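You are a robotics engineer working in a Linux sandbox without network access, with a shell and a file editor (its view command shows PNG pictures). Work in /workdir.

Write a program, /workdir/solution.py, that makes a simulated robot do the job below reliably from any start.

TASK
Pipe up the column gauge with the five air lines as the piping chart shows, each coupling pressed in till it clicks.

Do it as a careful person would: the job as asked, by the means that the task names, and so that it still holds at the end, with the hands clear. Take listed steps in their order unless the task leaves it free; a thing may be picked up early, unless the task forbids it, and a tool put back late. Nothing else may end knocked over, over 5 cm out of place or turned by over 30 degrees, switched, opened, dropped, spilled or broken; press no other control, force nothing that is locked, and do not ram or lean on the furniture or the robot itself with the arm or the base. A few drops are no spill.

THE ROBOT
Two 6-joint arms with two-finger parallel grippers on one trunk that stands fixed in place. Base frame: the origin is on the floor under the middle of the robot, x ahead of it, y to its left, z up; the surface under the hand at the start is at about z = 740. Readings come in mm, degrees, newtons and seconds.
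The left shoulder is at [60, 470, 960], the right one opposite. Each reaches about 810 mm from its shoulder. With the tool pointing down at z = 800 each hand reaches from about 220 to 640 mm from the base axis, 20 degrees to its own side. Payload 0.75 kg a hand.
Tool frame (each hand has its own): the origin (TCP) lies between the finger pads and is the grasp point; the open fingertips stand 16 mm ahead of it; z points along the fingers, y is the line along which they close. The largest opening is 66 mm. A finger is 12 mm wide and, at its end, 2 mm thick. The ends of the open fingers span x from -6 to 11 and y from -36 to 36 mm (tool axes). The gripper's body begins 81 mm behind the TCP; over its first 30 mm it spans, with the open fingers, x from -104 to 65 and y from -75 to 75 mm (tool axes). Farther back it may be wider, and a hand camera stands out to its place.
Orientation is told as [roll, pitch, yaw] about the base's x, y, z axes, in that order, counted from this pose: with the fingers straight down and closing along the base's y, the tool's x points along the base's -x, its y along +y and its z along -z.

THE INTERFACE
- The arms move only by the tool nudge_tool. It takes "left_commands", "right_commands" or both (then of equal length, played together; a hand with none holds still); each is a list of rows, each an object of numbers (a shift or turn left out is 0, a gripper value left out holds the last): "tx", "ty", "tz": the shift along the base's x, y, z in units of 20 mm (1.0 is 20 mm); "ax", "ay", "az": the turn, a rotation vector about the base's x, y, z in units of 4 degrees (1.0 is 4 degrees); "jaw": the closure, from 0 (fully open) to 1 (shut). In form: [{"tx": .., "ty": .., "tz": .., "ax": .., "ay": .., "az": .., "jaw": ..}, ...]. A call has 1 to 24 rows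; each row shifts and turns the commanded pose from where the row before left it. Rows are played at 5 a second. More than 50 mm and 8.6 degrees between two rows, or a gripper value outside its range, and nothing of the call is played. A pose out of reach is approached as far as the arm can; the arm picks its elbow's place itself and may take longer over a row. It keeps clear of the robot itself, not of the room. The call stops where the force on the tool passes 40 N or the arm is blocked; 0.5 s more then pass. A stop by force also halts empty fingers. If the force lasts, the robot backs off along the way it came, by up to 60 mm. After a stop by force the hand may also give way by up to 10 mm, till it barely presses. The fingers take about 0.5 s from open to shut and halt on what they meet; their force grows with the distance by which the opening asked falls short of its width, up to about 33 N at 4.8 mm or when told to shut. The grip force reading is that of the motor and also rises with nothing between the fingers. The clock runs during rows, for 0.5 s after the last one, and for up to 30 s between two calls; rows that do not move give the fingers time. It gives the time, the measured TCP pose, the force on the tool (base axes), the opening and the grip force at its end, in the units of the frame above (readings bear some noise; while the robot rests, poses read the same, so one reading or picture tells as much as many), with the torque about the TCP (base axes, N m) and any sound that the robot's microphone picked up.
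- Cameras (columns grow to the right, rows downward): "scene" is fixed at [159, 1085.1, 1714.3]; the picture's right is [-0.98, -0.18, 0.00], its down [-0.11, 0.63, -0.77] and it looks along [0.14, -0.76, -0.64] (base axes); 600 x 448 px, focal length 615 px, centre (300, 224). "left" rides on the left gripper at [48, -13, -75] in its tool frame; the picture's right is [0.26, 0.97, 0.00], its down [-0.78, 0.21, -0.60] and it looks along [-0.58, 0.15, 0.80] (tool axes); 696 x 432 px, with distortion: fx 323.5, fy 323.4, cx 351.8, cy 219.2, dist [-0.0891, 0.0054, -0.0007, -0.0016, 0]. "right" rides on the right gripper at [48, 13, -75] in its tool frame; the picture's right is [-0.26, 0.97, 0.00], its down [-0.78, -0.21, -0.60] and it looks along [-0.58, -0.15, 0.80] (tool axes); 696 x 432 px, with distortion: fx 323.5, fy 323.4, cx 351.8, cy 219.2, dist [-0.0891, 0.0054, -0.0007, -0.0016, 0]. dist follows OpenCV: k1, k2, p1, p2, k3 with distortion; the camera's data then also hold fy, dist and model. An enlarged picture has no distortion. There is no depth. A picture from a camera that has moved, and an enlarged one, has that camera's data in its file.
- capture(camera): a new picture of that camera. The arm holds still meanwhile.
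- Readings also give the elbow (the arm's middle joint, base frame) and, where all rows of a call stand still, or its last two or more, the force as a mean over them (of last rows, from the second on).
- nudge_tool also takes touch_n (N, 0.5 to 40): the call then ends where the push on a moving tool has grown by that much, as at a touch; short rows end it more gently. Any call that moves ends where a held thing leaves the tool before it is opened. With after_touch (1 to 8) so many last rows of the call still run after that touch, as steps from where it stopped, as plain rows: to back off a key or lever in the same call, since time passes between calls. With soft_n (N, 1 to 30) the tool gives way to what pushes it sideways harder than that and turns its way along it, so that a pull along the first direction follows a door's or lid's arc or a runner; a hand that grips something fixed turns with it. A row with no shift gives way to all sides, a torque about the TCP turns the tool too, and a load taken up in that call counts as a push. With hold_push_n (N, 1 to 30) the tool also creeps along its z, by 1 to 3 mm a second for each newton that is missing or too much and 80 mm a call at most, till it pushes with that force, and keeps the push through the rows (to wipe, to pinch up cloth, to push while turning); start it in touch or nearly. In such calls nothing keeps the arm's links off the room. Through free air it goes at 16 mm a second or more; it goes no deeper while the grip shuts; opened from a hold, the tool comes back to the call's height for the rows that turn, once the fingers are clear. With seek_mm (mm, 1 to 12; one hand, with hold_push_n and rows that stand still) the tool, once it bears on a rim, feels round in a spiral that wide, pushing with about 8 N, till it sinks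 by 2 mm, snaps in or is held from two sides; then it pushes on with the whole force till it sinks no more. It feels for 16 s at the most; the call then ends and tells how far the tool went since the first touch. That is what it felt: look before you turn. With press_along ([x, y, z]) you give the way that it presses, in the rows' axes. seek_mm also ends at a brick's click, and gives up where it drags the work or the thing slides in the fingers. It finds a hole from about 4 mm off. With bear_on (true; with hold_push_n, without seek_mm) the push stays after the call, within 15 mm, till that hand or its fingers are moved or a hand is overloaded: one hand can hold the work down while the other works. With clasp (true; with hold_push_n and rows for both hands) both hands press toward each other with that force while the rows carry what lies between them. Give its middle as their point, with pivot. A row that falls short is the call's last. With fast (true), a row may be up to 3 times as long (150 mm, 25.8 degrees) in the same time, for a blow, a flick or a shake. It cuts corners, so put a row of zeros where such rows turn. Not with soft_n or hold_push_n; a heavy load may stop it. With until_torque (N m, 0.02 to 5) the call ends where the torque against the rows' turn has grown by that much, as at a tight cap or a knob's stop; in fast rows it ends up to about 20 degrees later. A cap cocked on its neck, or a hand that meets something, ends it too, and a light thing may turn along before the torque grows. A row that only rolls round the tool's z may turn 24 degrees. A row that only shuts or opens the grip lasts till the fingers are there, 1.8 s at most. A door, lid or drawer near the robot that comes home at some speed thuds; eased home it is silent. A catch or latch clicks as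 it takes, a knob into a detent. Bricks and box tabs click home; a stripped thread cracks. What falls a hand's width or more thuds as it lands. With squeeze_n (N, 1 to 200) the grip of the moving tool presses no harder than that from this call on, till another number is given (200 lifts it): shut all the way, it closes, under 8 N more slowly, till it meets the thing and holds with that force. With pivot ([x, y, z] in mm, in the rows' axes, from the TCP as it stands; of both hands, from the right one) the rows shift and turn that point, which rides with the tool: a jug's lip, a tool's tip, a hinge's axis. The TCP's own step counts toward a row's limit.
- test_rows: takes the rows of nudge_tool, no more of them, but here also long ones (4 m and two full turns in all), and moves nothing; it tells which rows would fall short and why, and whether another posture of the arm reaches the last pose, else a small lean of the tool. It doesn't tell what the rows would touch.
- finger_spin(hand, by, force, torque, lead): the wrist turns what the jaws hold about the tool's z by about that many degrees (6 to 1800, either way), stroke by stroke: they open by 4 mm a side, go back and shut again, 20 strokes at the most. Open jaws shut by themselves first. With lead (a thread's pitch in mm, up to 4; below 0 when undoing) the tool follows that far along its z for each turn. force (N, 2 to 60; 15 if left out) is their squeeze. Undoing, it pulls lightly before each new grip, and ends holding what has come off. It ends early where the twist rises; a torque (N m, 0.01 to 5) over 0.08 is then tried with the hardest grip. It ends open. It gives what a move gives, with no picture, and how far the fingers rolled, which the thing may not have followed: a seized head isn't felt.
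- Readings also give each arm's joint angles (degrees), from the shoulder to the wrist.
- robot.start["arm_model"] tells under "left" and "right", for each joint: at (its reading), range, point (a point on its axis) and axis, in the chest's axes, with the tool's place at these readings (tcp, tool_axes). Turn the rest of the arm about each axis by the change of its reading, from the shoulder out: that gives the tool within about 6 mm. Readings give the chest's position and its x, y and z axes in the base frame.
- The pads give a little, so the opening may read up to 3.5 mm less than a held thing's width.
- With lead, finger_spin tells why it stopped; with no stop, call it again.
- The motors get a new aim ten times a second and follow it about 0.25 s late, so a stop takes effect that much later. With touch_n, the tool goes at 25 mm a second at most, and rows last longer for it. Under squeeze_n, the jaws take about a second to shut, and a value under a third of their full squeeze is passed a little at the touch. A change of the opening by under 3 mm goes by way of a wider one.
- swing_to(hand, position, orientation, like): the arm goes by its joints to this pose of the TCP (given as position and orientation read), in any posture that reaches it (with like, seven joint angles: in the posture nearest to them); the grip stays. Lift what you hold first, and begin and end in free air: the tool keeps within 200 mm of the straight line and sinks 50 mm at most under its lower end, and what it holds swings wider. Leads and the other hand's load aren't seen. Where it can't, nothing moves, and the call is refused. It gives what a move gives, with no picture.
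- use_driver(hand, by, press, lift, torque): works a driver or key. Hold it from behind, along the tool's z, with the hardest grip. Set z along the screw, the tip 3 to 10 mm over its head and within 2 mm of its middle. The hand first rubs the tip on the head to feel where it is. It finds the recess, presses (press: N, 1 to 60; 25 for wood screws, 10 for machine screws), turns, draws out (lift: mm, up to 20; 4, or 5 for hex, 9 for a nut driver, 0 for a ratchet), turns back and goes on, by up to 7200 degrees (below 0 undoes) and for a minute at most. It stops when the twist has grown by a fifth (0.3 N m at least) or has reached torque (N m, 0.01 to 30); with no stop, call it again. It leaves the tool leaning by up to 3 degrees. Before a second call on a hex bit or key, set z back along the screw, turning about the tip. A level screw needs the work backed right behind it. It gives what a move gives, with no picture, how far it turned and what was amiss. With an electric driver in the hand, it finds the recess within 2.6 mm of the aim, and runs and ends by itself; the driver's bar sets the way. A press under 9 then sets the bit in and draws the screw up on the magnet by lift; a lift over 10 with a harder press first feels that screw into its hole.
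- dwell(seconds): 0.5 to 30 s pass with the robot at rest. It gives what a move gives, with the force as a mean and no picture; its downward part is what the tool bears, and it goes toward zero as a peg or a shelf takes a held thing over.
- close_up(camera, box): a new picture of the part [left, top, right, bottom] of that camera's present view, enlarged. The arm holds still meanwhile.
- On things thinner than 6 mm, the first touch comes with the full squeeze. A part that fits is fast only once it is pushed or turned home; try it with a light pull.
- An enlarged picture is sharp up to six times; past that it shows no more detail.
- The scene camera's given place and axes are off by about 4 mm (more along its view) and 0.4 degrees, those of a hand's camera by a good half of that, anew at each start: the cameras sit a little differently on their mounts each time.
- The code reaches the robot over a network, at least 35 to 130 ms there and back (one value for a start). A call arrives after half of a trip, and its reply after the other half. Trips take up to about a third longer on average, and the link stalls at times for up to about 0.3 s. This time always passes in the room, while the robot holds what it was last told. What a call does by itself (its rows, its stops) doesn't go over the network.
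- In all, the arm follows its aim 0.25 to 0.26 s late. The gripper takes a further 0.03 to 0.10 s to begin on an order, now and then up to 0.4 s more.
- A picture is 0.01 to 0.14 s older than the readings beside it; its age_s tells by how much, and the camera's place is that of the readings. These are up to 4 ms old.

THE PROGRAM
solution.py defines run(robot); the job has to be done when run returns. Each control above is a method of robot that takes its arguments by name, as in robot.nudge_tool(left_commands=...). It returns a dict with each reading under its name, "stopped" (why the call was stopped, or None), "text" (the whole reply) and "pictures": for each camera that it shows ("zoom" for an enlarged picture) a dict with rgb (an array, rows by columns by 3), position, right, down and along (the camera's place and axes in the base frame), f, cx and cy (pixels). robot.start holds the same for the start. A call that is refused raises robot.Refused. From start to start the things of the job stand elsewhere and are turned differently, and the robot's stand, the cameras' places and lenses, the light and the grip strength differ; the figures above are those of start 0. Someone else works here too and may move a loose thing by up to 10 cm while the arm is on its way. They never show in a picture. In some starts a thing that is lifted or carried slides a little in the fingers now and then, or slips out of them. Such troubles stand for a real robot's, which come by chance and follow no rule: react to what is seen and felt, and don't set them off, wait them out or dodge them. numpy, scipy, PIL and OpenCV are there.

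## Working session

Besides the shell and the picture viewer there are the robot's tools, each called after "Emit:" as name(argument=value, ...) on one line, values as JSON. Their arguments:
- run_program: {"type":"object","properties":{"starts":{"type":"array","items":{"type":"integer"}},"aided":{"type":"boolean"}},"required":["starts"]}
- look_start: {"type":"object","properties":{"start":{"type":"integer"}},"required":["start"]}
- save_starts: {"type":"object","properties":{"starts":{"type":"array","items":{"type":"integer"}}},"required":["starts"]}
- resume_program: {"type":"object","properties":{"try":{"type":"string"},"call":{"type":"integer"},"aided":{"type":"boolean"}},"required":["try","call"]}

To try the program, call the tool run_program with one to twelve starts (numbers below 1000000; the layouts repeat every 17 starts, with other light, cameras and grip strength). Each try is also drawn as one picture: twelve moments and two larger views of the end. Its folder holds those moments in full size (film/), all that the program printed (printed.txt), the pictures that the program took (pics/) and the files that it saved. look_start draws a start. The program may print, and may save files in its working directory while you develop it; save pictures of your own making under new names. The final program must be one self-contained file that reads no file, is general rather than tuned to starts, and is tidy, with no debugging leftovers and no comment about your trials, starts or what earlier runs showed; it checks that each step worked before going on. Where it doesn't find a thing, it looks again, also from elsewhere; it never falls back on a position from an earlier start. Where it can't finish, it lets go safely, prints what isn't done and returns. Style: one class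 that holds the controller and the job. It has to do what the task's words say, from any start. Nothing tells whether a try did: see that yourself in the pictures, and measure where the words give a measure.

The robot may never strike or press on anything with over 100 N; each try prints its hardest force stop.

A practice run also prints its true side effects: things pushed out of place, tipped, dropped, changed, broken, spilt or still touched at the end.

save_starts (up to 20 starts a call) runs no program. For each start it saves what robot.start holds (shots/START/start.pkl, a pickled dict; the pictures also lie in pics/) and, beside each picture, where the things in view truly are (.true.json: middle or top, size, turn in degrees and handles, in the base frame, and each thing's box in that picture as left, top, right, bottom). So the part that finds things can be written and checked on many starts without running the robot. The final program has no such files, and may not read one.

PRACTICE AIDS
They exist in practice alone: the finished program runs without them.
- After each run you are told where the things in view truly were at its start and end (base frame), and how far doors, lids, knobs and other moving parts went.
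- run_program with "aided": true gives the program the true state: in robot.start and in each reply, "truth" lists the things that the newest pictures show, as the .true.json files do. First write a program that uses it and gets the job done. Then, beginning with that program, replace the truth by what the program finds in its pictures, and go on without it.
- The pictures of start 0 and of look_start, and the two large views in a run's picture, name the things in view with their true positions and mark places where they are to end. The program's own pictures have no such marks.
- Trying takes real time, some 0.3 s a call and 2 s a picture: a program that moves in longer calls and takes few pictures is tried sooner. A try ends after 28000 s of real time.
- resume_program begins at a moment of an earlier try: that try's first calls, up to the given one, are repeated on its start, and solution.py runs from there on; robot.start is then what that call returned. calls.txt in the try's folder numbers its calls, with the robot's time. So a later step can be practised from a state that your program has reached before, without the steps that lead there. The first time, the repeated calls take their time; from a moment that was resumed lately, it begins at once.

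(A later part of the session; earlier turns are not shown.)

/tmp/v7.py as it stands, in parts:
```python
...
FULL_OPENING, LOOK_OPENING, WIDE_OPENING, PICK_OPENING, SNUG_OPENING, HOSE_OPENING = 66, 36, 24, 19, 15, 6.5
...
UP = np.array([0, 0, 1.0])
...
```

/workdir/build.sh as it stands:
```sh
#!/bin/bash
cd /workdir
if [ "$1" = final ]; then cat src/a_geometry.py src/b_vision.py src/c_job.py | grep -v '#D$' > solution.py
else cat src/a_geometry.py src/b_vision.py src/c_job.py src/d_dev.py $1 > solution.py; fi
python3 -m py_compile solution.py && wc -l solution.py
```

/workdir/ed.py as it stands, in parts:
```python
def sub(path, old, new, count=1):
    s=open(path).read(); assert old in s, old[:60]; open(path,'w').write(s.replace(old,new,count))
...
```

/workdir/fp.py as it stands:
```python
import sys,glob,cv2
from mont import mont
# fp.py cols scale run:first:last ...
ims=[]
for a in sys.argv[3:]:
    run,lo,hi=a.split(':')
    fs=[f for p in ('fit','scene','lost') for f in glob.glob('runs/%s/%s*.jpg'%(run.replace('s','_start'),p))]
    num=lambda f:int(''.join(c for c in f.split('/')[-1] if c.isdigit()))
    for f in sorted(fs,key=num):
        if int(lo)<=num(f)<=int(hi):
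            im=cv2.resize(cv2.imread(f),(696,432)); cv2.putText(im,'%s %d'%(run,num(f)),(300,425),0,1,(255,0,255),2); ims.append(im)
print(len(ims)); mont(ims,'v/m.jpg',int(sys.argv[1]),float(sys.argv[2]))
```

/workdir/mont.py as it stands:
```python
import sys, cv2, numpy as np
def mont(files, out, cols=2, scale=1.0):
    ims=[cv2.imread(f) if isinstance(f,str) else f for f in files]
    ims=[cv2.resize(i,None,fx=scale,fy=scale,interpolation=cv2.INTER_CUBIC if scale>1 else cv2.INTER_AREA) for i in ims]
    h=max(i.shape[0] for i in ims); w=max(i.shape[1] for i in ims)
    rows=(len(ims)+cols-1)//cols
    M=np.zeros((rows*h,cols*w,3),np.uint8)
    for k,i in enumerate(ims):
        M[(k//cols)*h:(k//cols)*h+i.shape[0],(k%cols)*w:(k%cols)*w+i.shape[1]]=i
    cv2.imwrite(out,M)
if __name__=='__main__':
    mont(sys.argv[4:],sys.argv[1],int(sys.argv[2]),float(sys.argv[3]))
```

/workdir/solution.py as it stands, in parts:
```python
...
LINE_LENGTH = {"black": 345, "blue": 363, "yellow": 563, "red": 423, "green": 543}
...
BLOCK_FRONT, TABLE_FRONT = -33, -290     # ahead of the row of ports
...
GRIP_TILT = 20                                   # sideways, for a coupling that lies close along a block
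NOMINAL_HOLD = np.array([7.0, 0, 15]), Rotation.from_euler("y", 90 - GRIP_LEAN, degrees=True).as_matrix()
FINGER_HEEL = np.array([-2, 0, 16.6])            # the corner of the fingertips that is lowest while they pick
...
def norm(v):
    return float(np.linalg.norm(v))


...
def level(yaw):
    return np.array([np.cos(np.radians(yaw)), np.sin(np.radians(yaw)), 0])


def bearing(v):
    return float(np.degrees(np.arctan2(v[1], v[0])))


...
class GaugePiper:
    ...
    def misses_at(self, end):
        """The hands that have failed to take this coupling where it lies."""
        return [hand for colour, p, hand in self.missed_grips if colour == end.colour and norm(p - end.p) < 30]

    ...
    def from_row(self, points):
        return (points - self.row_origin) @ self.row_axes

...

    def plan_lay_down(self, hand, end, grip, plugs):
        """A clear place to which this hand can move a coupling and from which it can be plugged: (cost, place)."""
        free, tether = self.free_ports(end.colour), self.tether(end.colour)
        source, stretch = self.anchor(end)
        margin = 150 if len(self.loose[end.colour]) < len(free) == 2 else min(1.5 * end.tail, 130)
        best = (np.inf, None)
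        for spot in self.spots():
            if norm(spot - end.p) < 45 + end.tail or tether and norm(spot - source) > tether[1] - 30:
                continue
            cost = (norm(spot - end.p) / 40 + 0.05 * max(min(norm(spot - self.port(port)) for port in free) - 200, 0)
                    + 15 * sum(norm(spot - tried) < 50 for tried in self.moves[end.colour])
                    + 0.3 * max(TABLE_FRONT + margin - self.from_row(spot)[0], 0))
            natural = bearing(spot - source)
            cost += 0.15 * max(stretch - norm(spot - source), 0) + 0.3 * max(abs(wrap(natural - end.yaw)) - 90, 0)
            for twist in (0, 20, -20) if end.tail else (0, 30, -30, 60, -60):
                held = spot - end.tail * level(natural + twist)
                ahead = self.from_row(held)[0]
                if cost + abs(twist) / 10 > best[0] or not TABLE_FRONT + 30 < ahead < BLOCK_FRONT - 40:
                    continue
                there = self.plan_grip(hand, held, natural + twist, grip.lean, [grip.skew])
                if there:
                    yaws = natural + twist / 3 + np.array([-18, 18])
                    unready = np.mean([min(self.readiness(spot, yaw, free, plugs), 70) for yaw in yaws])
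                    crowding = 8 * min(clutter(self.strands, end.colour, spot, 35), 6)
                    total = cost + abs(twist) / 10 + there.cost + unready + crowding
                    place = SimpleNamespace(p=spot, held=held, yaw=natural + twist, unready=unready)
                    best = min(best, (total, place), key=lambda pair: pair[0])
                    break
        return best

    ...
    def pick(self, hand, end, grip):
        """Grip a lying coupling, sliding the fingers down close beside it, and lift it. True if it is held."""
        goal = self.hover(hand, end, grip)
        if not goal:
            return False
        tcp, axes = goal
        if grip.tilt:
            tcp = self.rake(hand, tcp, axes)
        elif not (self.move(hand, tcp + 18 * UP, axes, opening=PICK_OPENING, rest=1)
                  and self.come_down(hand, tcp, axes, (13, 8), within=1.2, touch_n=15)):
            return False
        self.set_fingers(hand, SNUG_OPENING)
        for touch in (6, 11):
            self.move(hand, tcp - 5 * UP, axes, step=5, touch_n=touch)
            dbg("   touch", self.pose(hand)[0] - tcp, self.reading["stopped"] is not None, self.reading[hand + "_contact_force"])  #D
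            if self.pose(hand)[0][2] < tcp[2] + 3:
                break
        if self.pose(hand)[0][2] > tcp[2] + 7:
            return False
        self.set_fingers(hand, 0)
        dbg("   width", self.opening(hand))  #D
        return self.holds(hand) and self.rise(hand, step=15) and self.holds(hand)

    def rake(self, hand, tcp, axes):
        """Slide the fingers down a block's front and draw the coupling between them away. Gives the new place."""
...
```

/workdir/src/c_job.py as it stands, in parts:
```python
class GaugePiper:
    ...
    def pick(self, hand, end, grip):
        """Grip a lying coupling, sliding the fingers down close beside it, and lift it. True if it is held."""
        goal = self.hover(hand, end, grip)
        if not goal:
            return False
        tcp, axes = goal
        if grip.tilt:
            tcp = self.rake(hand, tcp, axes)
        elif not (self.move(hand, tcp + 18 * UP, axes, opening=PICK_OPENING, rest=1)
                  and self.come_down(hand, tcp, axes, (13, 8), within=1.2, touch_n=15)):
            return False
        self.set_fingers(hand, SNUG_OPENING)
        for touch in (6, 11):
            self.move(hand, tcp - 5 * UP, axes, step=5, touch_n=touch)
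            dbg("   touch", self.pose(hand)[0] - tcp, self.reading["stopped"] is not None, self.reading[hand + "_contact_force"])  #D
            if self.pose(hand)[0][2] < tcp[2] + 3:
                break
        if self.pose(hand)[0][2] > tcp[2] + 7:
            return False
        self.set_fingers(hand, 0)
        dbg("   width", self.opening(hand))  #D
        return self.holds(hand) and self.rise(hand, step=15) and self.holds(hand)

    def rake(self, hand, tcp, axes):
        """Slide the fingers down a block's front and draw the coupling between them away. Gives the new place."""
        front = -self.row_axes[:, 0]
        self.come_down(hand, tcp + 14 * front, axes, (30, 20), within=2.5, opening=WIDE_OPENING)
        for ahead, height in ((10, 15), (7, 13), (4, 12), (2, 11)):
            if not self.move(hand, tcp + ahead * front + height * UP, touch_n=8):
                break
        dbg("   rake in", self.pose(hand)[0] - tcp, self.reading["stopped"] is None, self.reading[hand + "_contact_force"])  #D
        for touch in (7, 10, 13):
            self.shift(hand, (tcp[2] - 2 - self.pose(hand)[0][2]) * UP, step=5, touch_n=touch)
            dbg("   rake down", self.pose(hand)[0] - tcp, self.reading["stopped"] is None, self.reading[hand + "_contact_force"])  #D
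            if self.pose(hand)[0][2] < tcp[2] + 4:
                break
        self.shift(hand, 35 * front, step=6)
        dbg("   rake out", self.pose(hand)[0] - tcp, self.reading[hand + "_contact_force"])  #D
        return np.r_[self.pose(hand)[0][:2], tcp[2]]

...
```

```bash
cd /workdir && grep -n "SURVEY" runs/041_start345/log.txt | cut -c1-60 | tail -14; ls runs/041_start345 | tail -80 | tr '\n' ' '; python3 fp.py 3 0.6 041s345:700:1150
```

```text
332:SURVEY call 716 t=833 real 1627 red(318,-17,175 s1.00 c3
359:SURVEY call 770 t=893 real 1769 gre(504,-228,-95 s1.00 c
375:SURVEY call 809 t=932 real 1857 gre(503,-228,-96 s1.00 c
384:SURVEY call 844 t=971 real 1919 gre(371,109,36 s1.00 c30
411:SURVEY call 904 t=1044 real 2050 gre(506,-232,-96 s1.00 
427:SURVEY call 941 t=1081 real 2094 gre(507,-230,-94 s1.00 
443:SURVEY call 979 t=1119 real 2136 gre(512,-230,-91 s1.00 
444:SURVEY call 991 t=1127 real 2151 gre(504,-234,-90 s1.00 
460:SURVEY call 1028 t=1164 real 2197 gre(506,-234,-87 s1.00
476:SURVEY call 1064 t=1201 real 2239 gre(510,-230,-87 s1.00
492:SURVEY call 1100 t=1238 real 2286 gre(507,-230,-85 s1.00
507:SURVEY call 1138 t=1275 real 2332 gre(505,-233,-87 s1.00
519:SURVEY call 1179 t=1319 real 2405 gre(405,-407,-100 s1.0
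552:SURVEY call 1246 t=1394 real 2531
fit719.jpg fit723.jpg fit732.jpg fit734.jpg fit737.jpg fit774.jpg fit779.jpg fit812.jpg fit816.jpg fit848.jpg fit852.jpg fit865.jpg fit867.jpg fit870.jpg fit908.jpg fit912.jpg fit945.jpg fit951.jpg fit995.jpg fit999.jpg log.txt map022.jpg map089.jpg map1028.jpg map1064.jpg map1100.jpg map1138.jpg map1179.jpg map1246.jpg map184.jpg map244.jpg map325.jpg map409.jpg map468.jpg map503.jpg map591.jpg map646.jpg map680.jpg map716.jpg map770.jpg map809.jpg map844.jpg map904.jpg map941.jpg map979.jpg map991.jpg pics printed.txt scene073.jpg scene163.jpg scene309.jpg scene452.jpg scene576.jpg scene888.jpg solution.py state022.pkl state089.pkl state1028.pkl state1064.pkl state1100.pkl state1138.pkl state1179.pkl state1246.pkl state184.pkl state244.pkl state325.pkl state409.pkl state468.pkl state503.pkl state591.pkl state646.pkl state680.pkl state716.pkl state770.pkl state809.pkl state844.pkl state904.pkl state941.pkl state979.pkl state991.pkl 29
```

```bash
cd /workdir && python3 fp.py 3 0.6 041s345:770:780 041s345:905:1000 041s345:1139:1150
```

```text
10
```

View /workdir/v/m.jpg

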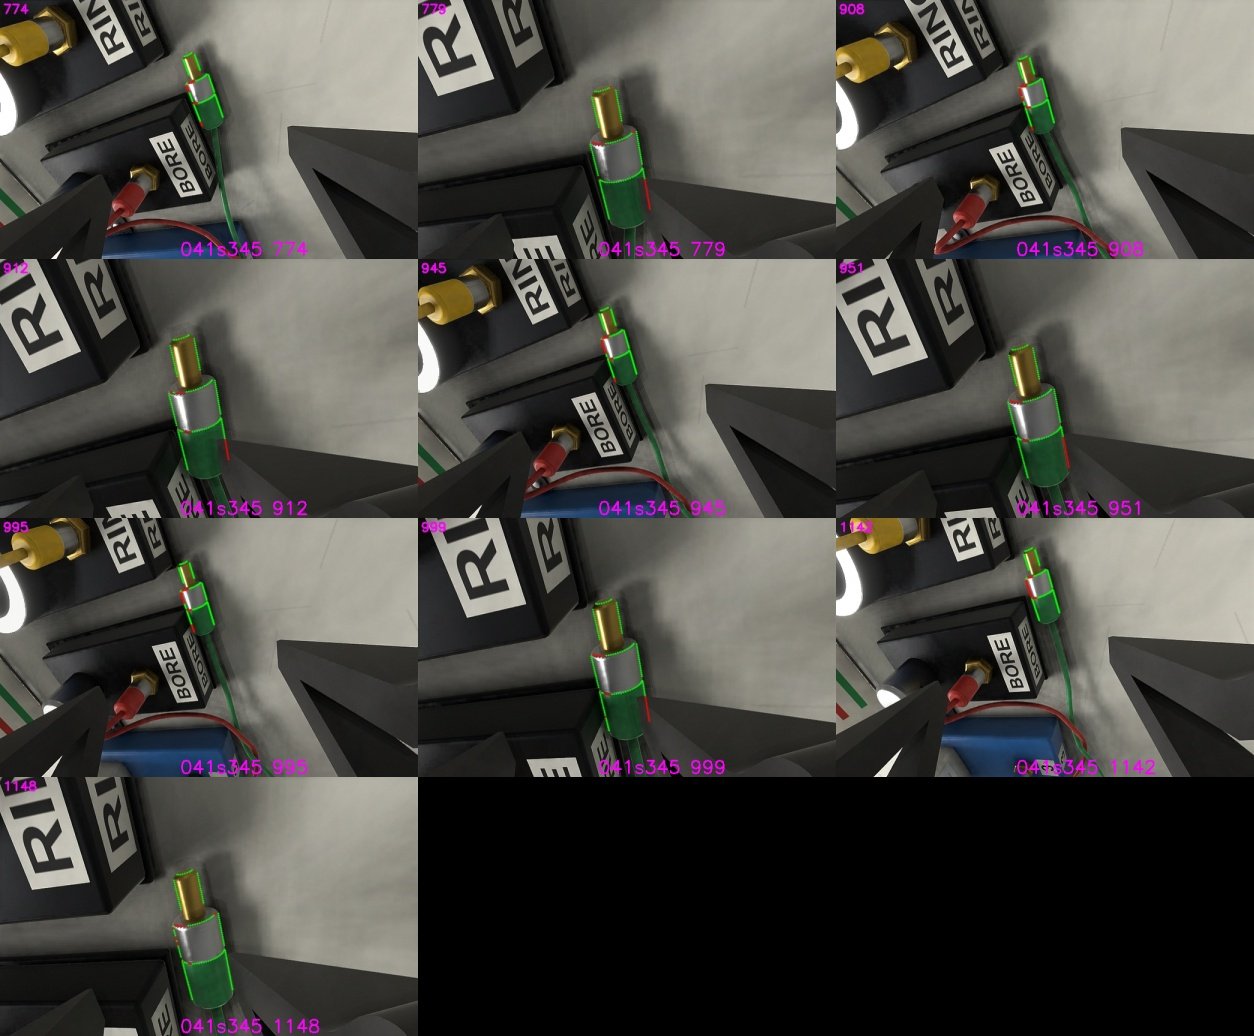

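```bash
cd /workdir && cat x/e12.py && cat ed.py && cp -r src src_v7 && grep -c "rake out" runs/03[6-9]*/log.txt runs/04*/log.txt | grep -v ":0"
```

```text
def pipe_up(me):
    plugs = {(hand, port): me.plan_plug(hand, port) for hand in SIDE for port in PORTS}
    for hand, pickend, name in (('left', max, 'A'), ('left', max, 'AIR'), ('right', min, 'BORE'), ('right', min, '3')):
        me.survey()
        end = pickend(me.loose['yellow'], key=lambda e: e.p[1])
        grip = me.plan_grip(hand, end.p, end.yaw) or me.plan_grip(hand, end.p, end.yaw, 0)
        me.park(OTHER[hand])
        if not grip or not me.pick(hand, end, grip): dbg('no pick'); me.let_go(hand); continue
        spot = me.row_origin + me.row_axes @ [-48, PORTS[name], LYING_Z - NUT_Z]; yaw = 90 * SIDE[hand]
        tcp, axes = grip_pose(spot, yaw, variant(grip, tilt=20))
        me.travel(hand, np.r_[tcp[:2] - [70, 0], CARRY_Z], yaw + grip.skew, grip.lean)
        me.move(hand, tcp + [-25, 0, 50], axes, step=20); me.move(hand, tcp + [-25, 0, 8], axes, step=10); me.move(hand, tcp + [22, 0, 3], axes, step=5, touch_n=6)
        me.shift(hand, [-1, 0, -14], step=5, touch_n=6); me.set_fingers(hand, 18); me.shift(hand, -60 * axes[:, 2], step=10); me.rise(hand)
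        for _ in range(2):
            me.survey()
            end = min(me.ends(), key=lambda e: norm(e.p - spot)); dbg('NEAR', name, me.from_row(end.p), end.yaw)
            steps = [s for h in SIDE for s in me.moving_steps(h, end, plugs)]
            if not steps: dbg('no steps'); continue
            dbg_steps(me, steps); n = len(me.missed_grips)
            me.carry_out(min(steps, key=lambda s: s.cost + s.rank)); me.moves['yellow'] = []
            if n == len(me.missed_grips): break
GaugePiper.pipe_up = pipe_up
def sub(path, old, new, count=1):
    s=open(path).read(); assert old in s, old[:60]; open(path,'w').write(s.replace(old,new,count))
def between(path, a, b, new):
    s=open(path).read(); i=s.index(a); j=s.index(b,i); open(path,'w').write(s[:i]+new+s[j:])
A,B,C,D='src/a_geometry.py','src/b_vision.py','src/c_job.py','src/d_dev.py'
runs/037_start104/log.txt:4
runs/037_start14/log.txt:4
runs/037_start2/log.txt:2
runs/037_start326/log.txt:2
runs/037_start329/log.txt:2
runs/037_start46/log.txt:2
runs/040_start333/log.txt:1
runs/040_start334/log.txt:1
runs/040_start340/log.txt:1
runs/041_start345/log.txt:8
```

```bash
cd /workdir && cp solution.py /tmp/old_solution.py && python3 - <<'E'
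from ed import *
sub(C,"""            tcp = self.rake(hand, tcp, axes)
""","""            tcp = self.rake(hand, tcp + RAKE_PLACES[len(self.misses_at(end)) % 3] * level(end.yaw), axes)
""")
sub(A,"""NOMINAL_HOLD =""","""RAKE_PLACES = 0, -30, 27                         # such a one is raked out by its body, else its hose, else its nose
NOMINAL_HOLD =""")
sub(C,"""            natural = bearing(spot - source)
            cost += 0.15""","""            if not tether:
                cost += self.overhang(end.colour, spot, source)
            natural = bearing(spot - source)
            cost += 0.15""")
sub(C,"""    def plan_lay_down(self""","""    def overhang(self, colour, first, second):
        \"\"\"How far a line with its ends at these places may bow out over the table's edge, and so slide off.\"\"\"
        chord = norm(first - second)
        bow = np.sqrt(3 / 8 * chord * max(LINE_LENGTH[colour] - chord, 0))
        return max(TABLE_FRONT + 30 + bow - self.from_row((first + second) / 2)[0], 0)

    def plan_lay_down(self""")
E
./build.sh && cat k3.py && (timeout 570 python3 k3.py 041 /tmp/old_solution.py 2>&1 | tail -30)
```

```text
1768 solution.py
import sys,glob,pickle,re,importlib.util,numpy as np
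from multiprocessing import Pool
def load(p,n):
    sp=importlib.util.spec_from_file_location(n,p); m=importlib.util.module_from_spec(sp); sp.loader.exec_module(m); m.dbg=lambda *a:None; return m
old=load(sys.argv[2] if len(sys.argv)>2 else "runs/036_start318/solution.py","old"); new=load("solution.py","new")
def pick(m,f):
    me=m.GaugePiper.__new__(m.GaugePiper); me.__dict__.update(pickle.load(open(f,'rb')))
    if len(me.seated)==10: return None
    s=me.choose()
    return s and '%s %s(%.0f,%.0f,%.0f)->%s c%.0f r%.0f l%d t%d'%(s.hand,s.end.colour,*s.end.p[:2],s.end.yaw,s.port or s.spot.p[:2].round(),s.cost,s.rank,s.grip.lean,s.grip.tilt)
def both(f):
    return f,pick(old,f),pick(new,f)
if __name__=='__main__':
    F=sorted(glob.glob('runs/%s_*/state*.pkl'%sys.argv[1]))
    for f,a,b in Pool(6).map(both,F):
        if (a or '').split(' c')[0]!=(b or '').split(' c')[0]: print(f[5:],'\n   ',a,'\n   ',b)
    print(len(F))
041_start345/state646.pkl 
    left green(442,277,82)->[303.  90.] c73 r22 l33 t0 
    right red(343,58,139)->2 c13 r98 l33 t0
041_start345/state809.pkl 
    left green(351,152,59)->[373.  90.] c64 r15 l33 t0 
    right green(503,-228,-96)->[ 443. -350.] c91 r15 l0 t20
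041_start368/state344.pkl 
    left green(379,286,90)->[292. 119.] c61 r0 l33 t0 
    right green(362,-256,-100)->WIDTH c46 r21 l33 t0
191
```

```bash
cd /workdir && python3 - <<'E'
s=open('x/e12.py').read()
s=s.replace("for hand, pickend, name in (('left', max, 'A'), ('left', max, 'AIR'), ('right', min, 'BORE'), ('right', min, '3')):","for hand, pickend, name, fake in (('right', min, 'BORE', 1), ('left', max, 'AIR', 2), ('right', min, '3', 2), ('left', max, 'A', 1)):")
s=s.replace("for _ in range(2):","me.missed_grips = []\n        for k in range(3):")
s=s.replace("            steps = [s for h","            if k == 0: me.missed_grips += [(end.colour, end.p, hand)] * fake\n            steps = [s for h")
open('x/e14.py','w').write(s)
E
cat x/e14.py | tail -14; ./build.sh x/e14.py
```

```text
        me.travel(hand, np.r_[tcp[:2] - [70, 0], CARRY_Z], yaw + grip.skew, grip.lean)
        me.move(hand, tcp + [-25, 0, 50], axes, step=20); me.move(hand, tcp + [-25, 0, 8], axes, step=10); me.move(hand, tcp + [22, 0, 3], axes, step=5, touch_n=6)
        me.shift(hand, [-1, 0, -14], step=5, touch_n=6); me.set_fingers(hand, 18); me.shift(hand, -60 * axes[:, 2], step=10); me.rise(hand)
        me.missed_grips = []
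        for k in range(3):
            me.survey()
            end = min(me.ends(), key=lambda e: norm(e.p - spot)); dbg('NEAR', name, me.from_row(end.p), end.yaw)
            if k == 0: me.missed_grips += [(end.colour, end.p, hand)] * fake
            steps = [s for h in SIDE for s in me.moving_steps(h, end, plugs)]
            if not steps: dbg('no steps'); continue
            dbg_steps(me, steps); n = len(me.missed_grips)
            me.carry_out(min(steps, key=lambda s: s.cost + s.rank)); me.moves['yellow'] = []
            if n == len(me.missed_grips): break
GaugePiper.pipe_up = pipe_up
1794 solution.py
```

Emit:
run_program(starts=[2,14,46,104,326,345], aided=true)

```text
start 2: the program ran to its end; ended at 623 s after 554 calls; force stops 0; side effects: none; picture: runs/042_start2/film.png
truly, at the start (base frame, mm): black air line middle [363.0, 237.0, 743.0]; black coupling middle [394.0, 406.0, 747.0], turned -19.0 degrees; black coupling middle [331.0, 69.0, 747.0], turned -15.0 degrees; blue air line middle [377.0, -252.0, 743.0]; blue coupling middle [382.0, -70.0, 747.0], turned -3.0 degrees; blue coupling middle [373.0, -433.0, 747.0], turned -3.0 degrees; yellow air line middle [359.0, -6.0, 742.0]; yellow coupling middle [399.0, 273.0, 747.0], turned -15.0 degrees; yellow coupling middle [319.0, -284.0, 747.0], turned -14.0 degrees; red air line middle [321.0, 178.0, 743.0]; red coupling middle [338.0, 389.0, 747.0], turned -6.0 degrees; red coupling middle [304.0, -32.0, 747.0], turned -6.0 degrees; green air line middle [370.0, -6.0, 744.0]; green coupling middle [357.0, 264.0, 747.0], turned -82.0 degrees; green coupling middle [359.0, -277.0, 747.0], turned -5.0 degrees
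truly, at the end (base frame, mm): black air line middle [366.0, 238.0, 743.0]; black coupling middle [396.0, 406.0, 747.0], turned 170.0 degrees; black coupling middle [341.0, 68.0, 747.0], turned -10.0 degrees; blue air line middle [377.0, -229.0, 743.0]; blue coupling middle [377.0, -48.0, 747.0], turned 180.0 degrees; blue coupling middle [378.0, -411.0, 747.0], turned 1.0 degrees; yellow air line middle [325.0, 154.0, 750.0]; yellow coupling middle [282.0, 412.0, 747.0], turned -165.0 degrees; yellow coupling middle [396.0, -85.0, 747.0], turned -2.0 degrees; red air line middle [310.0, 180.0, 743.0]; red coupling middle [340.0, 389.0, 747.0], turned -5.0 degrees; red coupling middle [252.0, -22.0, 747.0], turned 161.0 degrees; green air line middle [340.0, 47.0, 748.0]; green coupling middle [357.0, 300.0, 747.0], turned 147.0 degrees; green coupling middle [361.0, -217.0, 747.0], turned 2.0 degrees
Not done: the black line is not in port BLOW or A.
Not done: the blue line is not in port B or AIR.
Not done: the yellow line is not in port 1 or RING.
Not done: the red line is not in port 2 or BORE.
Not done: the green line is not in port 3 or WIDTH.
RESULT 0 0 misses 3 0

start 14: the program ran to its end; ended at 563 s after 489 calls; force stops 0; side effects: none; picture: runs/042_start14/film.png
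truly, at the start (base frame, mm): black air line middle [379.0, 209.0, 743.0]; black coupling middle [332.0, 374.0, 747.0], turned 14.0 degrees; black coupling middle [426.0, 44.0, 747.0], turned 13.0 degrees; blue air line middle [314.0, -273.0, 743.0]; blue coupling middle [285.0, -94.0, 747.0], turned 7.0 degrees; blue coupling middle [342.0, -453.0, 747.0], turned 7.0 degrees; yellow air line middle [449.0, -24.0, 742.0]; yellow coupling middle [441.0, 257.0, 747.0], turned -1.0 degrees; yellow coupling middle [458.0, -305.0, 747.0], turned -1.0 degrees; red air line middle [359.0, 54.0, 743.0]; red coupling middle [336.0, 264.0, 747.0], turned 5.0 degrees; red coupling middle [381.0, -157.0, 747.0], turned 5.0 degrees; green air line middle [384.0, -71.0, 742.0]; green coupling middle [373.0, 200.0, 747.0], turned -1.0 degrees; green coupling middle [395.0, -342.0, 747.0], turned 0.0 degrees
truly, at the end (base frame, mm): black air line middle [376.0, 206.0, 743.0]; black coupling middle [338.0, 373.0, 747.0], turned 14.0 degrees; black coupling middle [391.0, 36.0, 747.0], turned 179.0 degrees; blue air line middle [314.0, -273.0, 743.0]; blue coupling middle [285.0, -94.0, 747.0], turned 7.0 degrees; blue coupling middle [342.0, -453.0, 747.0], turned 7.0 degrees; yellow air line middle [430.0, 13.0, 745.0]; yellow coupling middle [491.0, 269.0, 747.0], turned 153.0 degrees; yellow coupling middle [413.0, -238.0, 747.0], turned -5.0 degrees; red air line middle [359.0, 54.0, 743.0]; red coupling middle [336.0, 264.0, 747.0], turned 35.0 degrees; red coupling middle [381.0, -157.0, 747.0], turned 136.0 degrees; green air line middle [386.0, -68.0, 742.0]; green coupling middle [374.0, 203.0, 747.0], turned 3.0 degrees; green coupling middle [383.0, -337.0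, 747.0], turned 173.0 degrees
Not done: the black line is not in port BLOW or A.
Not done: the blue line is not in port B or AIR.
Not done: the yellow line is not in port 1 or RING.
Not done: the red line is not in port 2 or BORE.
Not done: the green line is not in port 3 or WIDTH.
RESULT 0 0 misses 4 0

start 46: the program ran to its end; ended at 484 s after 432 calls; force stops 0; side effects: none; picture: runs/042_start46/film.png
truly, at the start (base frame, mm): black air line middle [286.0, 245.0, 743.0]; black coupling middle [284.0, 417.0, 747.0], turned -2.0 degrees; black coupling middle [288.0, 74.0, 747.0], turned -2.0 degrees; blue air line middle [405.0, -182.0, 745.0]; blue coupling middle [449.0, -8.0, 747.0], turned 166.0 degrees; blue coupling middle [386.0, -362.0, 747.0], turned -6.0 degrees; yellow air line middle [458.0, -18.0, 742.0]; yellow coupling middle [472.0, 263.0, 747.0], turned -5.0 degrees; yellow coupling middle [445.0, -299.0, 747.0], turned -5.0 degrees; red air line middle [399.0, 126.0, 744.0]; red coupling middle [351.0, 331.0, 747.0], turned 6.0 degrees; red coupling middle [436.0, -79.0, 747.0], turned -178.0 degrees; green air line middle [392.0, 25.0, 742.0]; green coupling middle [430.0, 293.0, 747.0], turned -8.0 degrees; green coupling middle [354.0, -243.0, 747.0], turned -14.0 degrees
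truly, at the end (base frame, mm): black air line middle [286.0, 245.0, 743.0]; black coupling middle [284.0, 417.0, 747.0], turned -2.0 degrees; black coupling middle [288.0, 74.0, 747.0], turned -2.0 degrees; blue air line middle [386.0, -202.0, 743.0]; blue coupling middle [483.0, -113.0, 747.0], turned 75.0 degrees; blue coupling middle [390.0, -373.0, 747.0], turned 9.0 degrees; yellow air line middle [386.0, 69.0, 747.0]; yellow coupling middle [431.0, 336.0, 747.0], turned 167.0 degrees; yellow coupling middle [336.0, -178.0, 747.0], turned -26.0 degrees; red air line middle [399.0, 123.0, 744.0]; red coupling middle [350.0, 328.0, 747.0], turned -166.0 degrees; red coupling middle [454.0, -81.0, 747.0], turned 16.0 degrees; green air line middle [386.0, 24.0, 744.0]; green coupling middle [431.0, 291.0, 747.0], turned -8.0 degrees; green coupling middle [345.0, -245.0, 747.0], turned 175.0 degrees
Not done: the black line is not in port BLOW or A.
Not done: the blue line is not in port B or AIR.
Not done: the yellow line is not in port 1 or RING.
Not done: the red line is not in port 2 or BORE.
Not done: the green line is not in port 3 or WIDTH.
RESULT 0 0 misses 3 0

start 104: the program ran to its end; ended at 541 s after 503 calls; force stops 0; side effects: none; picture: runs/042_start104/film.png
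truly, at the start (base frame, mm): black air line middle [363.0, 237.0, 743.0]; black coupling middle [394.0, 406.0, 747.0], turned -19.0 degrees; black coupling middle [331.0, 69.0, 747.0], turned -15.0 degrees; blue air line middle [377.0, -252.0, 743.0]; blue coupling middle [382.0, -70.0, 747.0], turned -3.0 degrees; blue coupling middle [373.0, -433.0, 747.0], turned -3.0 degrees; yellow air line middle [359.0, -6.0, 742.0]; yellow coupling middle [399.0, 273.0, 747.0], turned -15.0 degrees; yellow coupling middle [319.0, -284.0, 747.0], turned -14.0 degrees; red air line middle [321.0, 179.0, 743.0]; red coupling middle [338.0, 390.0, 747.0], turned -6.0 degrees; red coupling middle [304.0, -32.0, 747.0], turned -6.0 degrees; green air line middle [370.0, -6.0, 744.0]; green coupling middle [357.0, 264.0, 747.0], turned -82.0 degrees; green coupling middle [359.0, -277.0, 747.0], turned -5.0 degrees
truly, at the end (base frame, mm): black air line middle [350.0, 152.0, 743.0]; black coupling middle [370.0, 314.0, 747.0], turned -165.0 degrees; black coupling middle [242.0, 48.0, 747.0], turned -89.0 degrees; blue air line middle [379.0, -247.0, 743.0]; blue coupling middle [386.0, -66.0, 747.0], turned 178.0 degrees; blue coupling middle [374.0, -429.0, 747.0], turned 0.0 degrees; yellow air line middle [349.0, 101.0, 748.0]; yellow coupling middle [384.0, 368.0, 748.0], turned -178.0 degrees; yellow coupling middle [332.0, -155.0, 747.0], turned -24.0 degrees; red air line middle [311.0, 179.0, 743.0]; red coupling middle [340.0, 388.0, 747.0], turned 151.0 degrees; red coupling middle [239.0, -14.0, 747.0], turned -21.0 degrees; green air line middle [381.0, 22.0, 745.0]; green coupling middle [343.0, 274.0, 747.0], turned 31.0 degrees; green coupling middle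 [348.0, -241.0, 747.0], turned 2.0 degrees
Not done: the black line is not in port BLOW or A.
Not done: the blue line is not in port B or AIR.
Not done: the yellow line is not in port 1 or RING.
Not done: the red line is not in port 2 or BORE.
Not done: the green line is not in port 3 or WIDTH.
RESULT 0 0 misses 3 0

start 326: the program ran to its end; ended at 533 s after 467 calls; force stops 0; side effects: none; picture: runs/042_start326/film.png
truly, at the start (base frame, mm): black air line middle [414.0, 229.0, 743.0]; black coupling middle [453.0, 395.0, 747.0], turned -15.0 degrees; black coupling middle [375.0, 62.0, 747.0], turned -16.0 degrees; blue air line middle [427.0, -252.0, 743.0]; blue coupling middle [480.0, -79.0, 747.0], turned -19.0 degrees; blue coupling middle [371.0, -425.0, 747.0], turned -26.0 degrees; yellow air line middle [509.0, -159.0, 742.0]; yellow coupling middle [517.0, 122.0, 747.0], turned -4.0 degrees; yellow coupling middle [500.0, -441.0, 747.0], turned -4.0 degrees; red air line middle [419.0, -29.0, 743.0]; red coupling middle [428.0, 182.0, 747.0], turned -2.0 degrees; red coupling middle [391.0, -237.0, 747.0], turned -16.0 degrees; green air line middle [448.0, -51.0, 743.0]; green coupling middle [468.0, 220.0, 747.0], turned -5.0 degrees; green coupling middle [430.0, -321.0, 747.0], turned -8.0 degrees
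truly, at the end (base frame, mm): black air line middle [414.0, 228.0, 743.0]; black coupling middle [453.0, 395.0, 747.0], turned 6.0 degrees; black coupling middle [374.0, 62.0, 747.0], turned 159.0 degrees; blue air line middle [429.0, -230.0, 744.0]; blue coupling middle [487.0, -58.0, 747.0], turned 162.0 degrees; blue coupling middle [383.0, -406.0, 747.0], turned -14.0 degrees; yellow air line middle [497.0, 56.0, 745.0]; yellow coupling middle [486.0, 327.0, 747.0], turned -179.0 degrees; yellow coupling middle [507.0, -200.0, 747.0], turned -8.0 degrees; red air line middle [418.0, -29.0, 743.0]; red coupling middle [429.0, 182.0, 747.0], turned 19.0 degrees; red coupling middle [391.0, -237.0, 747.0], turned 105.0 degrees; green air line middle [441.0, -52.0, 743.0]; green coupling middle [467.0, 217.0, 747.0], turned -10.0 degrees; green coupling middle [432.0, -323.0, 747.0], turned 173.0 degrees
Not done: the black line is not in port BLOW or A.
Not done: the blue line is not in port B or AIR.
Not done: the yellow line is not in port 1 or RING.
Not done: the red line is not in port 2 or BORE.
Not done: the green line is not in port 3 or WIDTH.
RESULT 0 0 misses 3 0

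start 345: the program ran to its end; ended at 382 s after 345 calls; force stops 0; side effects: none; picture: runs/042_start345/film.png
truly, at the start (base frame, mm): black air line middle [346.0, 295.0, 743.0]; black coupling middle [369.0, 465.0, 747.0], turned -7.0 degrees; black coupling middle [325.0, 124.0, 747.0], turned -6.0 degrees; blue air line middle [307.0, -182.0, 743.0]; blue coupling middle [323.0, -2.0, 747.0], turned -10.0 degrees; blue coupling middle [292.0, -363.0, 747.0], turned -8.0 degrees; yellow air line middle [450.0, -27.0, 742.0]; yellow coupling middle [468.0, 254.0, 747.0], turned -6.0 degrees; yellow coupling middle [432.0, -308.0, 747.0], turned -6.0 degrees; red air line middle [329.0, -86.0, 745.0]; red coupling middle [346.0, 29.0, 747.0], turned -84.0 degrees; red coupling middle [376.0, -252.0, 747.0], turned 171.0 degrees; green air line middle [403.0, 59.0, 744.0]; green coupling middle [431.0, 329.0, 747.0], turned -6.0 degrees; green coupling middle [413.0, -208.0, 747.0], turned -156.0 degrees
truly, at the end (base frame, mm): black air line middle [346.0, 295.0, 743.0]; black coupling middle [369.0, 465.0, 747.0], turned -7.0 degrees; black coupling middle [325.0, 124.0, 747.0], turned -6.0 degrees; blue air line middle [307.0, -182.0, 743.0]; blue coupling middle [323.0, -1.0, 747.0], turned -6.0 degrees; blue coupling middle [292.0, -363.0, 747.0], turned -5.0 degrees; yellow air line middle [431.0, 91.0, 746.0]; yellow coupling middle [445.0, 370.0, 747.0], turned 180.0 degrees; yellow coupling middle [415.0, -185.0, 748.0], turned -14.0 degrees; red air line middle [316.0, -74.0, 745.0]; red coupling middle [334.0, 82.0, 747.0], turned -57.0 degrees; red coupling middle [377.0, -254.0, 747.0], turned 180.0 degrees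; green air line middle [368.0, 70.0, 743.0]; green coupling middle [425.0, 331.0, 747.0], turned 170.0 degrees; green coupling middle [411.0, -134.0, 747.0], turned 90.0 degrees
Not done: the black line is not in port BLOW or A.
Not done: the blue line is not in port B or AIR.
Not done: the yellow line is not in port 1 or RING.
Not done: the red line is not in port 2 or BORE.
Not done: the green line is not in port 3 or WIDTH.
RESULT 0 0 misses 2 0
```

```bash
cd /workdir && for r in runs/042_*; do echo $r; grep -h "NEAR\|rake out\|STEP\|PICK FAILED\|no pick\|no steps\|STOP" $r/log.txt | sed -E 's/ +/ /g; s/STEP (.).* (lean.*) tail.*/S \1 \2/; s/rake out.*/RAKE/' | tr '\n' '|' | sed 's/NEAR/\n  NEAR/g'; echo; done
```

```text
runs/042_start104

  NEAR BORE [ -49.2 -205.1 -35. ] -105.1|S r lean 0 skew 0 tilt 20| RAKE| PICK FAILED 0.0|
  NEAR BORE [ -49.2 -204.7 -35. ] -104.5|S r lean 0 skew 0 tilt 20| RAKE| PICK FAILED 0.0|
  NEAR BORE [ -51.2 -206.4 -35. ] -104.0|S r lean 0 skew 0 tilt 20| RAKE|
  NEAR AIR [-160.7 86.4 -35. ] -99.8|S l lean 0 skew 0 tilt 0|
  NEAR 3 [-105.1 -44.6 -35. ] 85.4|S l lean -15 skew 0 tilt 20| RAKE| PICK FAILED 0.0|
  NEAR 3 [-56.2 -68.3 -35. ] -59.1|S r lean 33 skew 10 tilt 0|
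  NEAR A [-48.8 296.1 -35. ] 87.3|S l lean 0 skew 0 tilt 20| RAKE| PICK FAILED 0.0|
  NEAR A [-48. 295.9 -35. ] 84.2|S l lean 0 skew 0 tilt 20| RAKE| PICK FAILED 0.1|
  NEAR A [-46.7 296.8 -35. ] 84.5|S l lean 0 skew 0 tilt 20| RAKE|
runs/042_start14

  NEAR BORE [ -50.5 -179.5 -35. ] -121.0|S r lean 0 skew 0 tilt 20| RAKE| PICK FAILED 0.1|
  NEAR BORE [ -56.7 -182. -35. ] -115.8|S r lean 0 skew 0 tilt 20| RAKE| PICK FAILED 0.1|
  NEAR BORE [ -57.2 -182.5 -35. ] -117.9|S r lean 0 skew 0 tilt 20| RAKE|
  NEAR AIR [-48.8 117.6 -35. ] 65.1|S l lean 0 skew 0 tilt 20| RAKE| PICK FAILED 0.1|
  NEAR AIR [-59.8 123.7 -35. ] 66.1|S l lean 18 skew -10 tilt 0|
  NEAR 3 [ -99.3 -120.6 -35. ] -168.9|S r lean 0 skew 0 tilt 0|
  NEAR A [-47.9 285.5 -35. ] 64.8|S l lean 0 skew 0 tilt 20| RAKE| PICK FAILED 0.0|
  NEAR A [-47.9 286. -35. ] 64.5|S l lean 0 skew 0 tilt 20| RAKE| PICK FAILED 0.0|
  NEAR A [-48.2 285.7 -35. ] 64.6|S l lean 0 skew 0 tilt 20| RAKE| PICK FAILED 0.0|
runs/042_start2

  NEAR BORE [ -56.9 -181.2 -35. ] -102.4|S r lean 0 skew 0 tilt 20| RAKE| PICK FAILED 0.0|
  NEAR BORE [ -57. -181.6 -35. ] -102.6|S r lean 0 skew 0 tilt 20| RAKE| PICK FAILED 0.0|
  NEAR BORE [ -60. -185.5 -35. ] -105.5|S r lean 0 skew 0 tilt 20| RAKE|
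  NEAR AIR [-42.3 128.2 -35. ] -122.4|S l lean -15 skew 0 tilt 20| PICK FAILED 65.9|
  NEAR AIR [-50.1 125.2 -35. ] 86.9|S l lean 0 skew 0 tilt 20| RAKE|
  NEAR 3 [-53.1 -76.3 -35. ] -106.2|S r lean 0 skew 0 tilt 20| RAKE| PICK FAILED 0.0|
  NEAR 3 [-51.3 -76.9 -35. ] -106.7|S l lean 33 skew 0 tilt 20| RAKE| PICK FAILED 0.0|
  NEAR 3 [-51. -75.9 -35. ] -104.4|S r lean 0 skew 0 tilt 20| RAKE| PICK FAILED 0.0|
  NEAR A [-54.7 296.7 -35. ] 88.4|S l lean 0 skew 0 tilt 20| RAKE| PICK FAILED 0.0|
  NEAR A [-55. 296.3 -35. ] 88.9|S l lean 0 skew 0 tilt 20| RAKE| PICK FAILED 0.0|
  NEAR A [-75.2 292.2 -35. ] 110.3|S l lean 0 skew 0 tilt 0|
runs/042_start326

  NEAR BORE [ -84.7 -196.1 -35. ] -120.6|S r lean 0 skew 0 tilt 0|
  NEAR AIR [-88.7 131.8 -35. ] 57.1|S r lean 33 skew 0 tilt 0|
  NEAR 3 [-44.2 -68.6 -35. ] -69.6|S r lean 0 skew 0 tilt 20| RAKE| PICK FAILED 0.3|
  NEAR 3 [-43.7 -65.6 -35. ] -69.7|S r lean 0 skew 0 tilt 20| RAKE| PICK FAILED 0.0|
  NEAR 3 [-44.4 -69.2 -35. ] -68.8|S r lean 0 skew 0 tilt 20| RAKE| PICK FAILED 2.2|
  NEAR A [-52.7 302.4 -35. ] 58.4|S l lean 0 skew 0 tilt 20| RAKE| PICK FAILED 0.0|
  NEAR A [-48.6 294.8 -35. ] 57.3|S l lean 0 skew 0 tilt 20| RAKE| PICK FAILED 0.0|
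  NEAR A [-47.9 295.4 -35. ] 58.4|S l lean 0 skew 0 tilt 20| RAKE|
runs/042_start345

  NEAR BORE [ -65.7 -170.8 -35. ] -104.8|S r lean 0 skew 0 tilt 0|
  NEAR AIR [-77.2 133.5 -35. ] 46.4|S l lean 0 skew 0 tilt 0|
  NEAR 3 [-129.6 -111.7 -35. ] 161.2|S r lean 0 skew 0 tilt 0|
  NEAR A [-60.2 309. -35. ] 87.9|S l lean 0 skew 0 tilt 20| RAKE| PICK FAILED 0.1|
  NEAR A [-65.4 310.7 -35. ] 82.5|S l lean 0 skew 0 tilt 0|
runs/042_start46

  NEAR BORE [-100.9 -203.1 -35. ] -127.7|S r lean 0 skew 0 tilt 0|
  NEAR AIR [-55.8 134.5 -35. ] 44.4|S l lean 18 skew 0 tilt 0|
  NEAR 3 [ -49.4 -100.7 -35. ] -93.6|S r lean 0 skew 0 tilt 20| RAKE| PICK FAILED 0.0|
  NEAR 3 [ -52. -102.6 -35. ] -92.4|S r lean 0 skew 0 tilt 20| RAKE|
  NEAR A [-51. 302.6 -35. ] 77.2|S l lean 0 skew 0 tilt 20| RAKE| PICK FAILED 0.0|
  NEAR A [-50.5 302.6 -35. ] 77.2|S l lean 0 skew 0 tilt 20| RAKE| PICK FAILED 0.0|
  NEAR A [-50.6 302.8 -35. ] 77.1|S l lean 0 skew 0 tilt 20| RAKE|
```

```bash
cd /workdir && python3 - <<'E'
from ed import *
sub(C,"""        if grip.tilt:
            tcp = self.rake(hand, tcp + RAKE_PLACES[len(self.misses_at(end)) % 3] * level(end.yaw), axes)
""","""        if grip.tilt and len(self.misses_at(end)) % 2:      # no room behind it: pull it clear by its hose first
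            self.rake(hand, tcp - 30 * level(end.yaw) + 12 * self.row_axes[:, 0] - 3 * UP, axes, 0)
            return False
        if grip.tilt:
            tcp = self.rake(hand, tcp, axes, WIDE_OPENING)
""")
sub(A,"""RAKE_PLACES = 0, -30, 27                         # such a one is raked out by its body, else its hose, else its nose
""","")
sub(C,"""    def rake(self, hand, tcp, axes):
        \"\"\"Slide the fingers down a block's front and draw the coupling between them away. Gives the new place.\"\"\"""",
"""    def rake(self, hand, tcp, axes, opening):
        \"\"\"Slide the fingers down a block's front and draw what lies there away from it. Gives the new place.\"\"\"""")
sub(C,"within=2.5, opening=WIDE_OPENING)","within=2.5, opening=opening)")
s=open('x/e14.py').read().replace("'AIR', 2","'AIR', 1").replace("'3', 2","'3', 1")
open('x/e14.py','w').write(s)
E
./build.sh x/e14.py
```

```text
1796 solution.py
```

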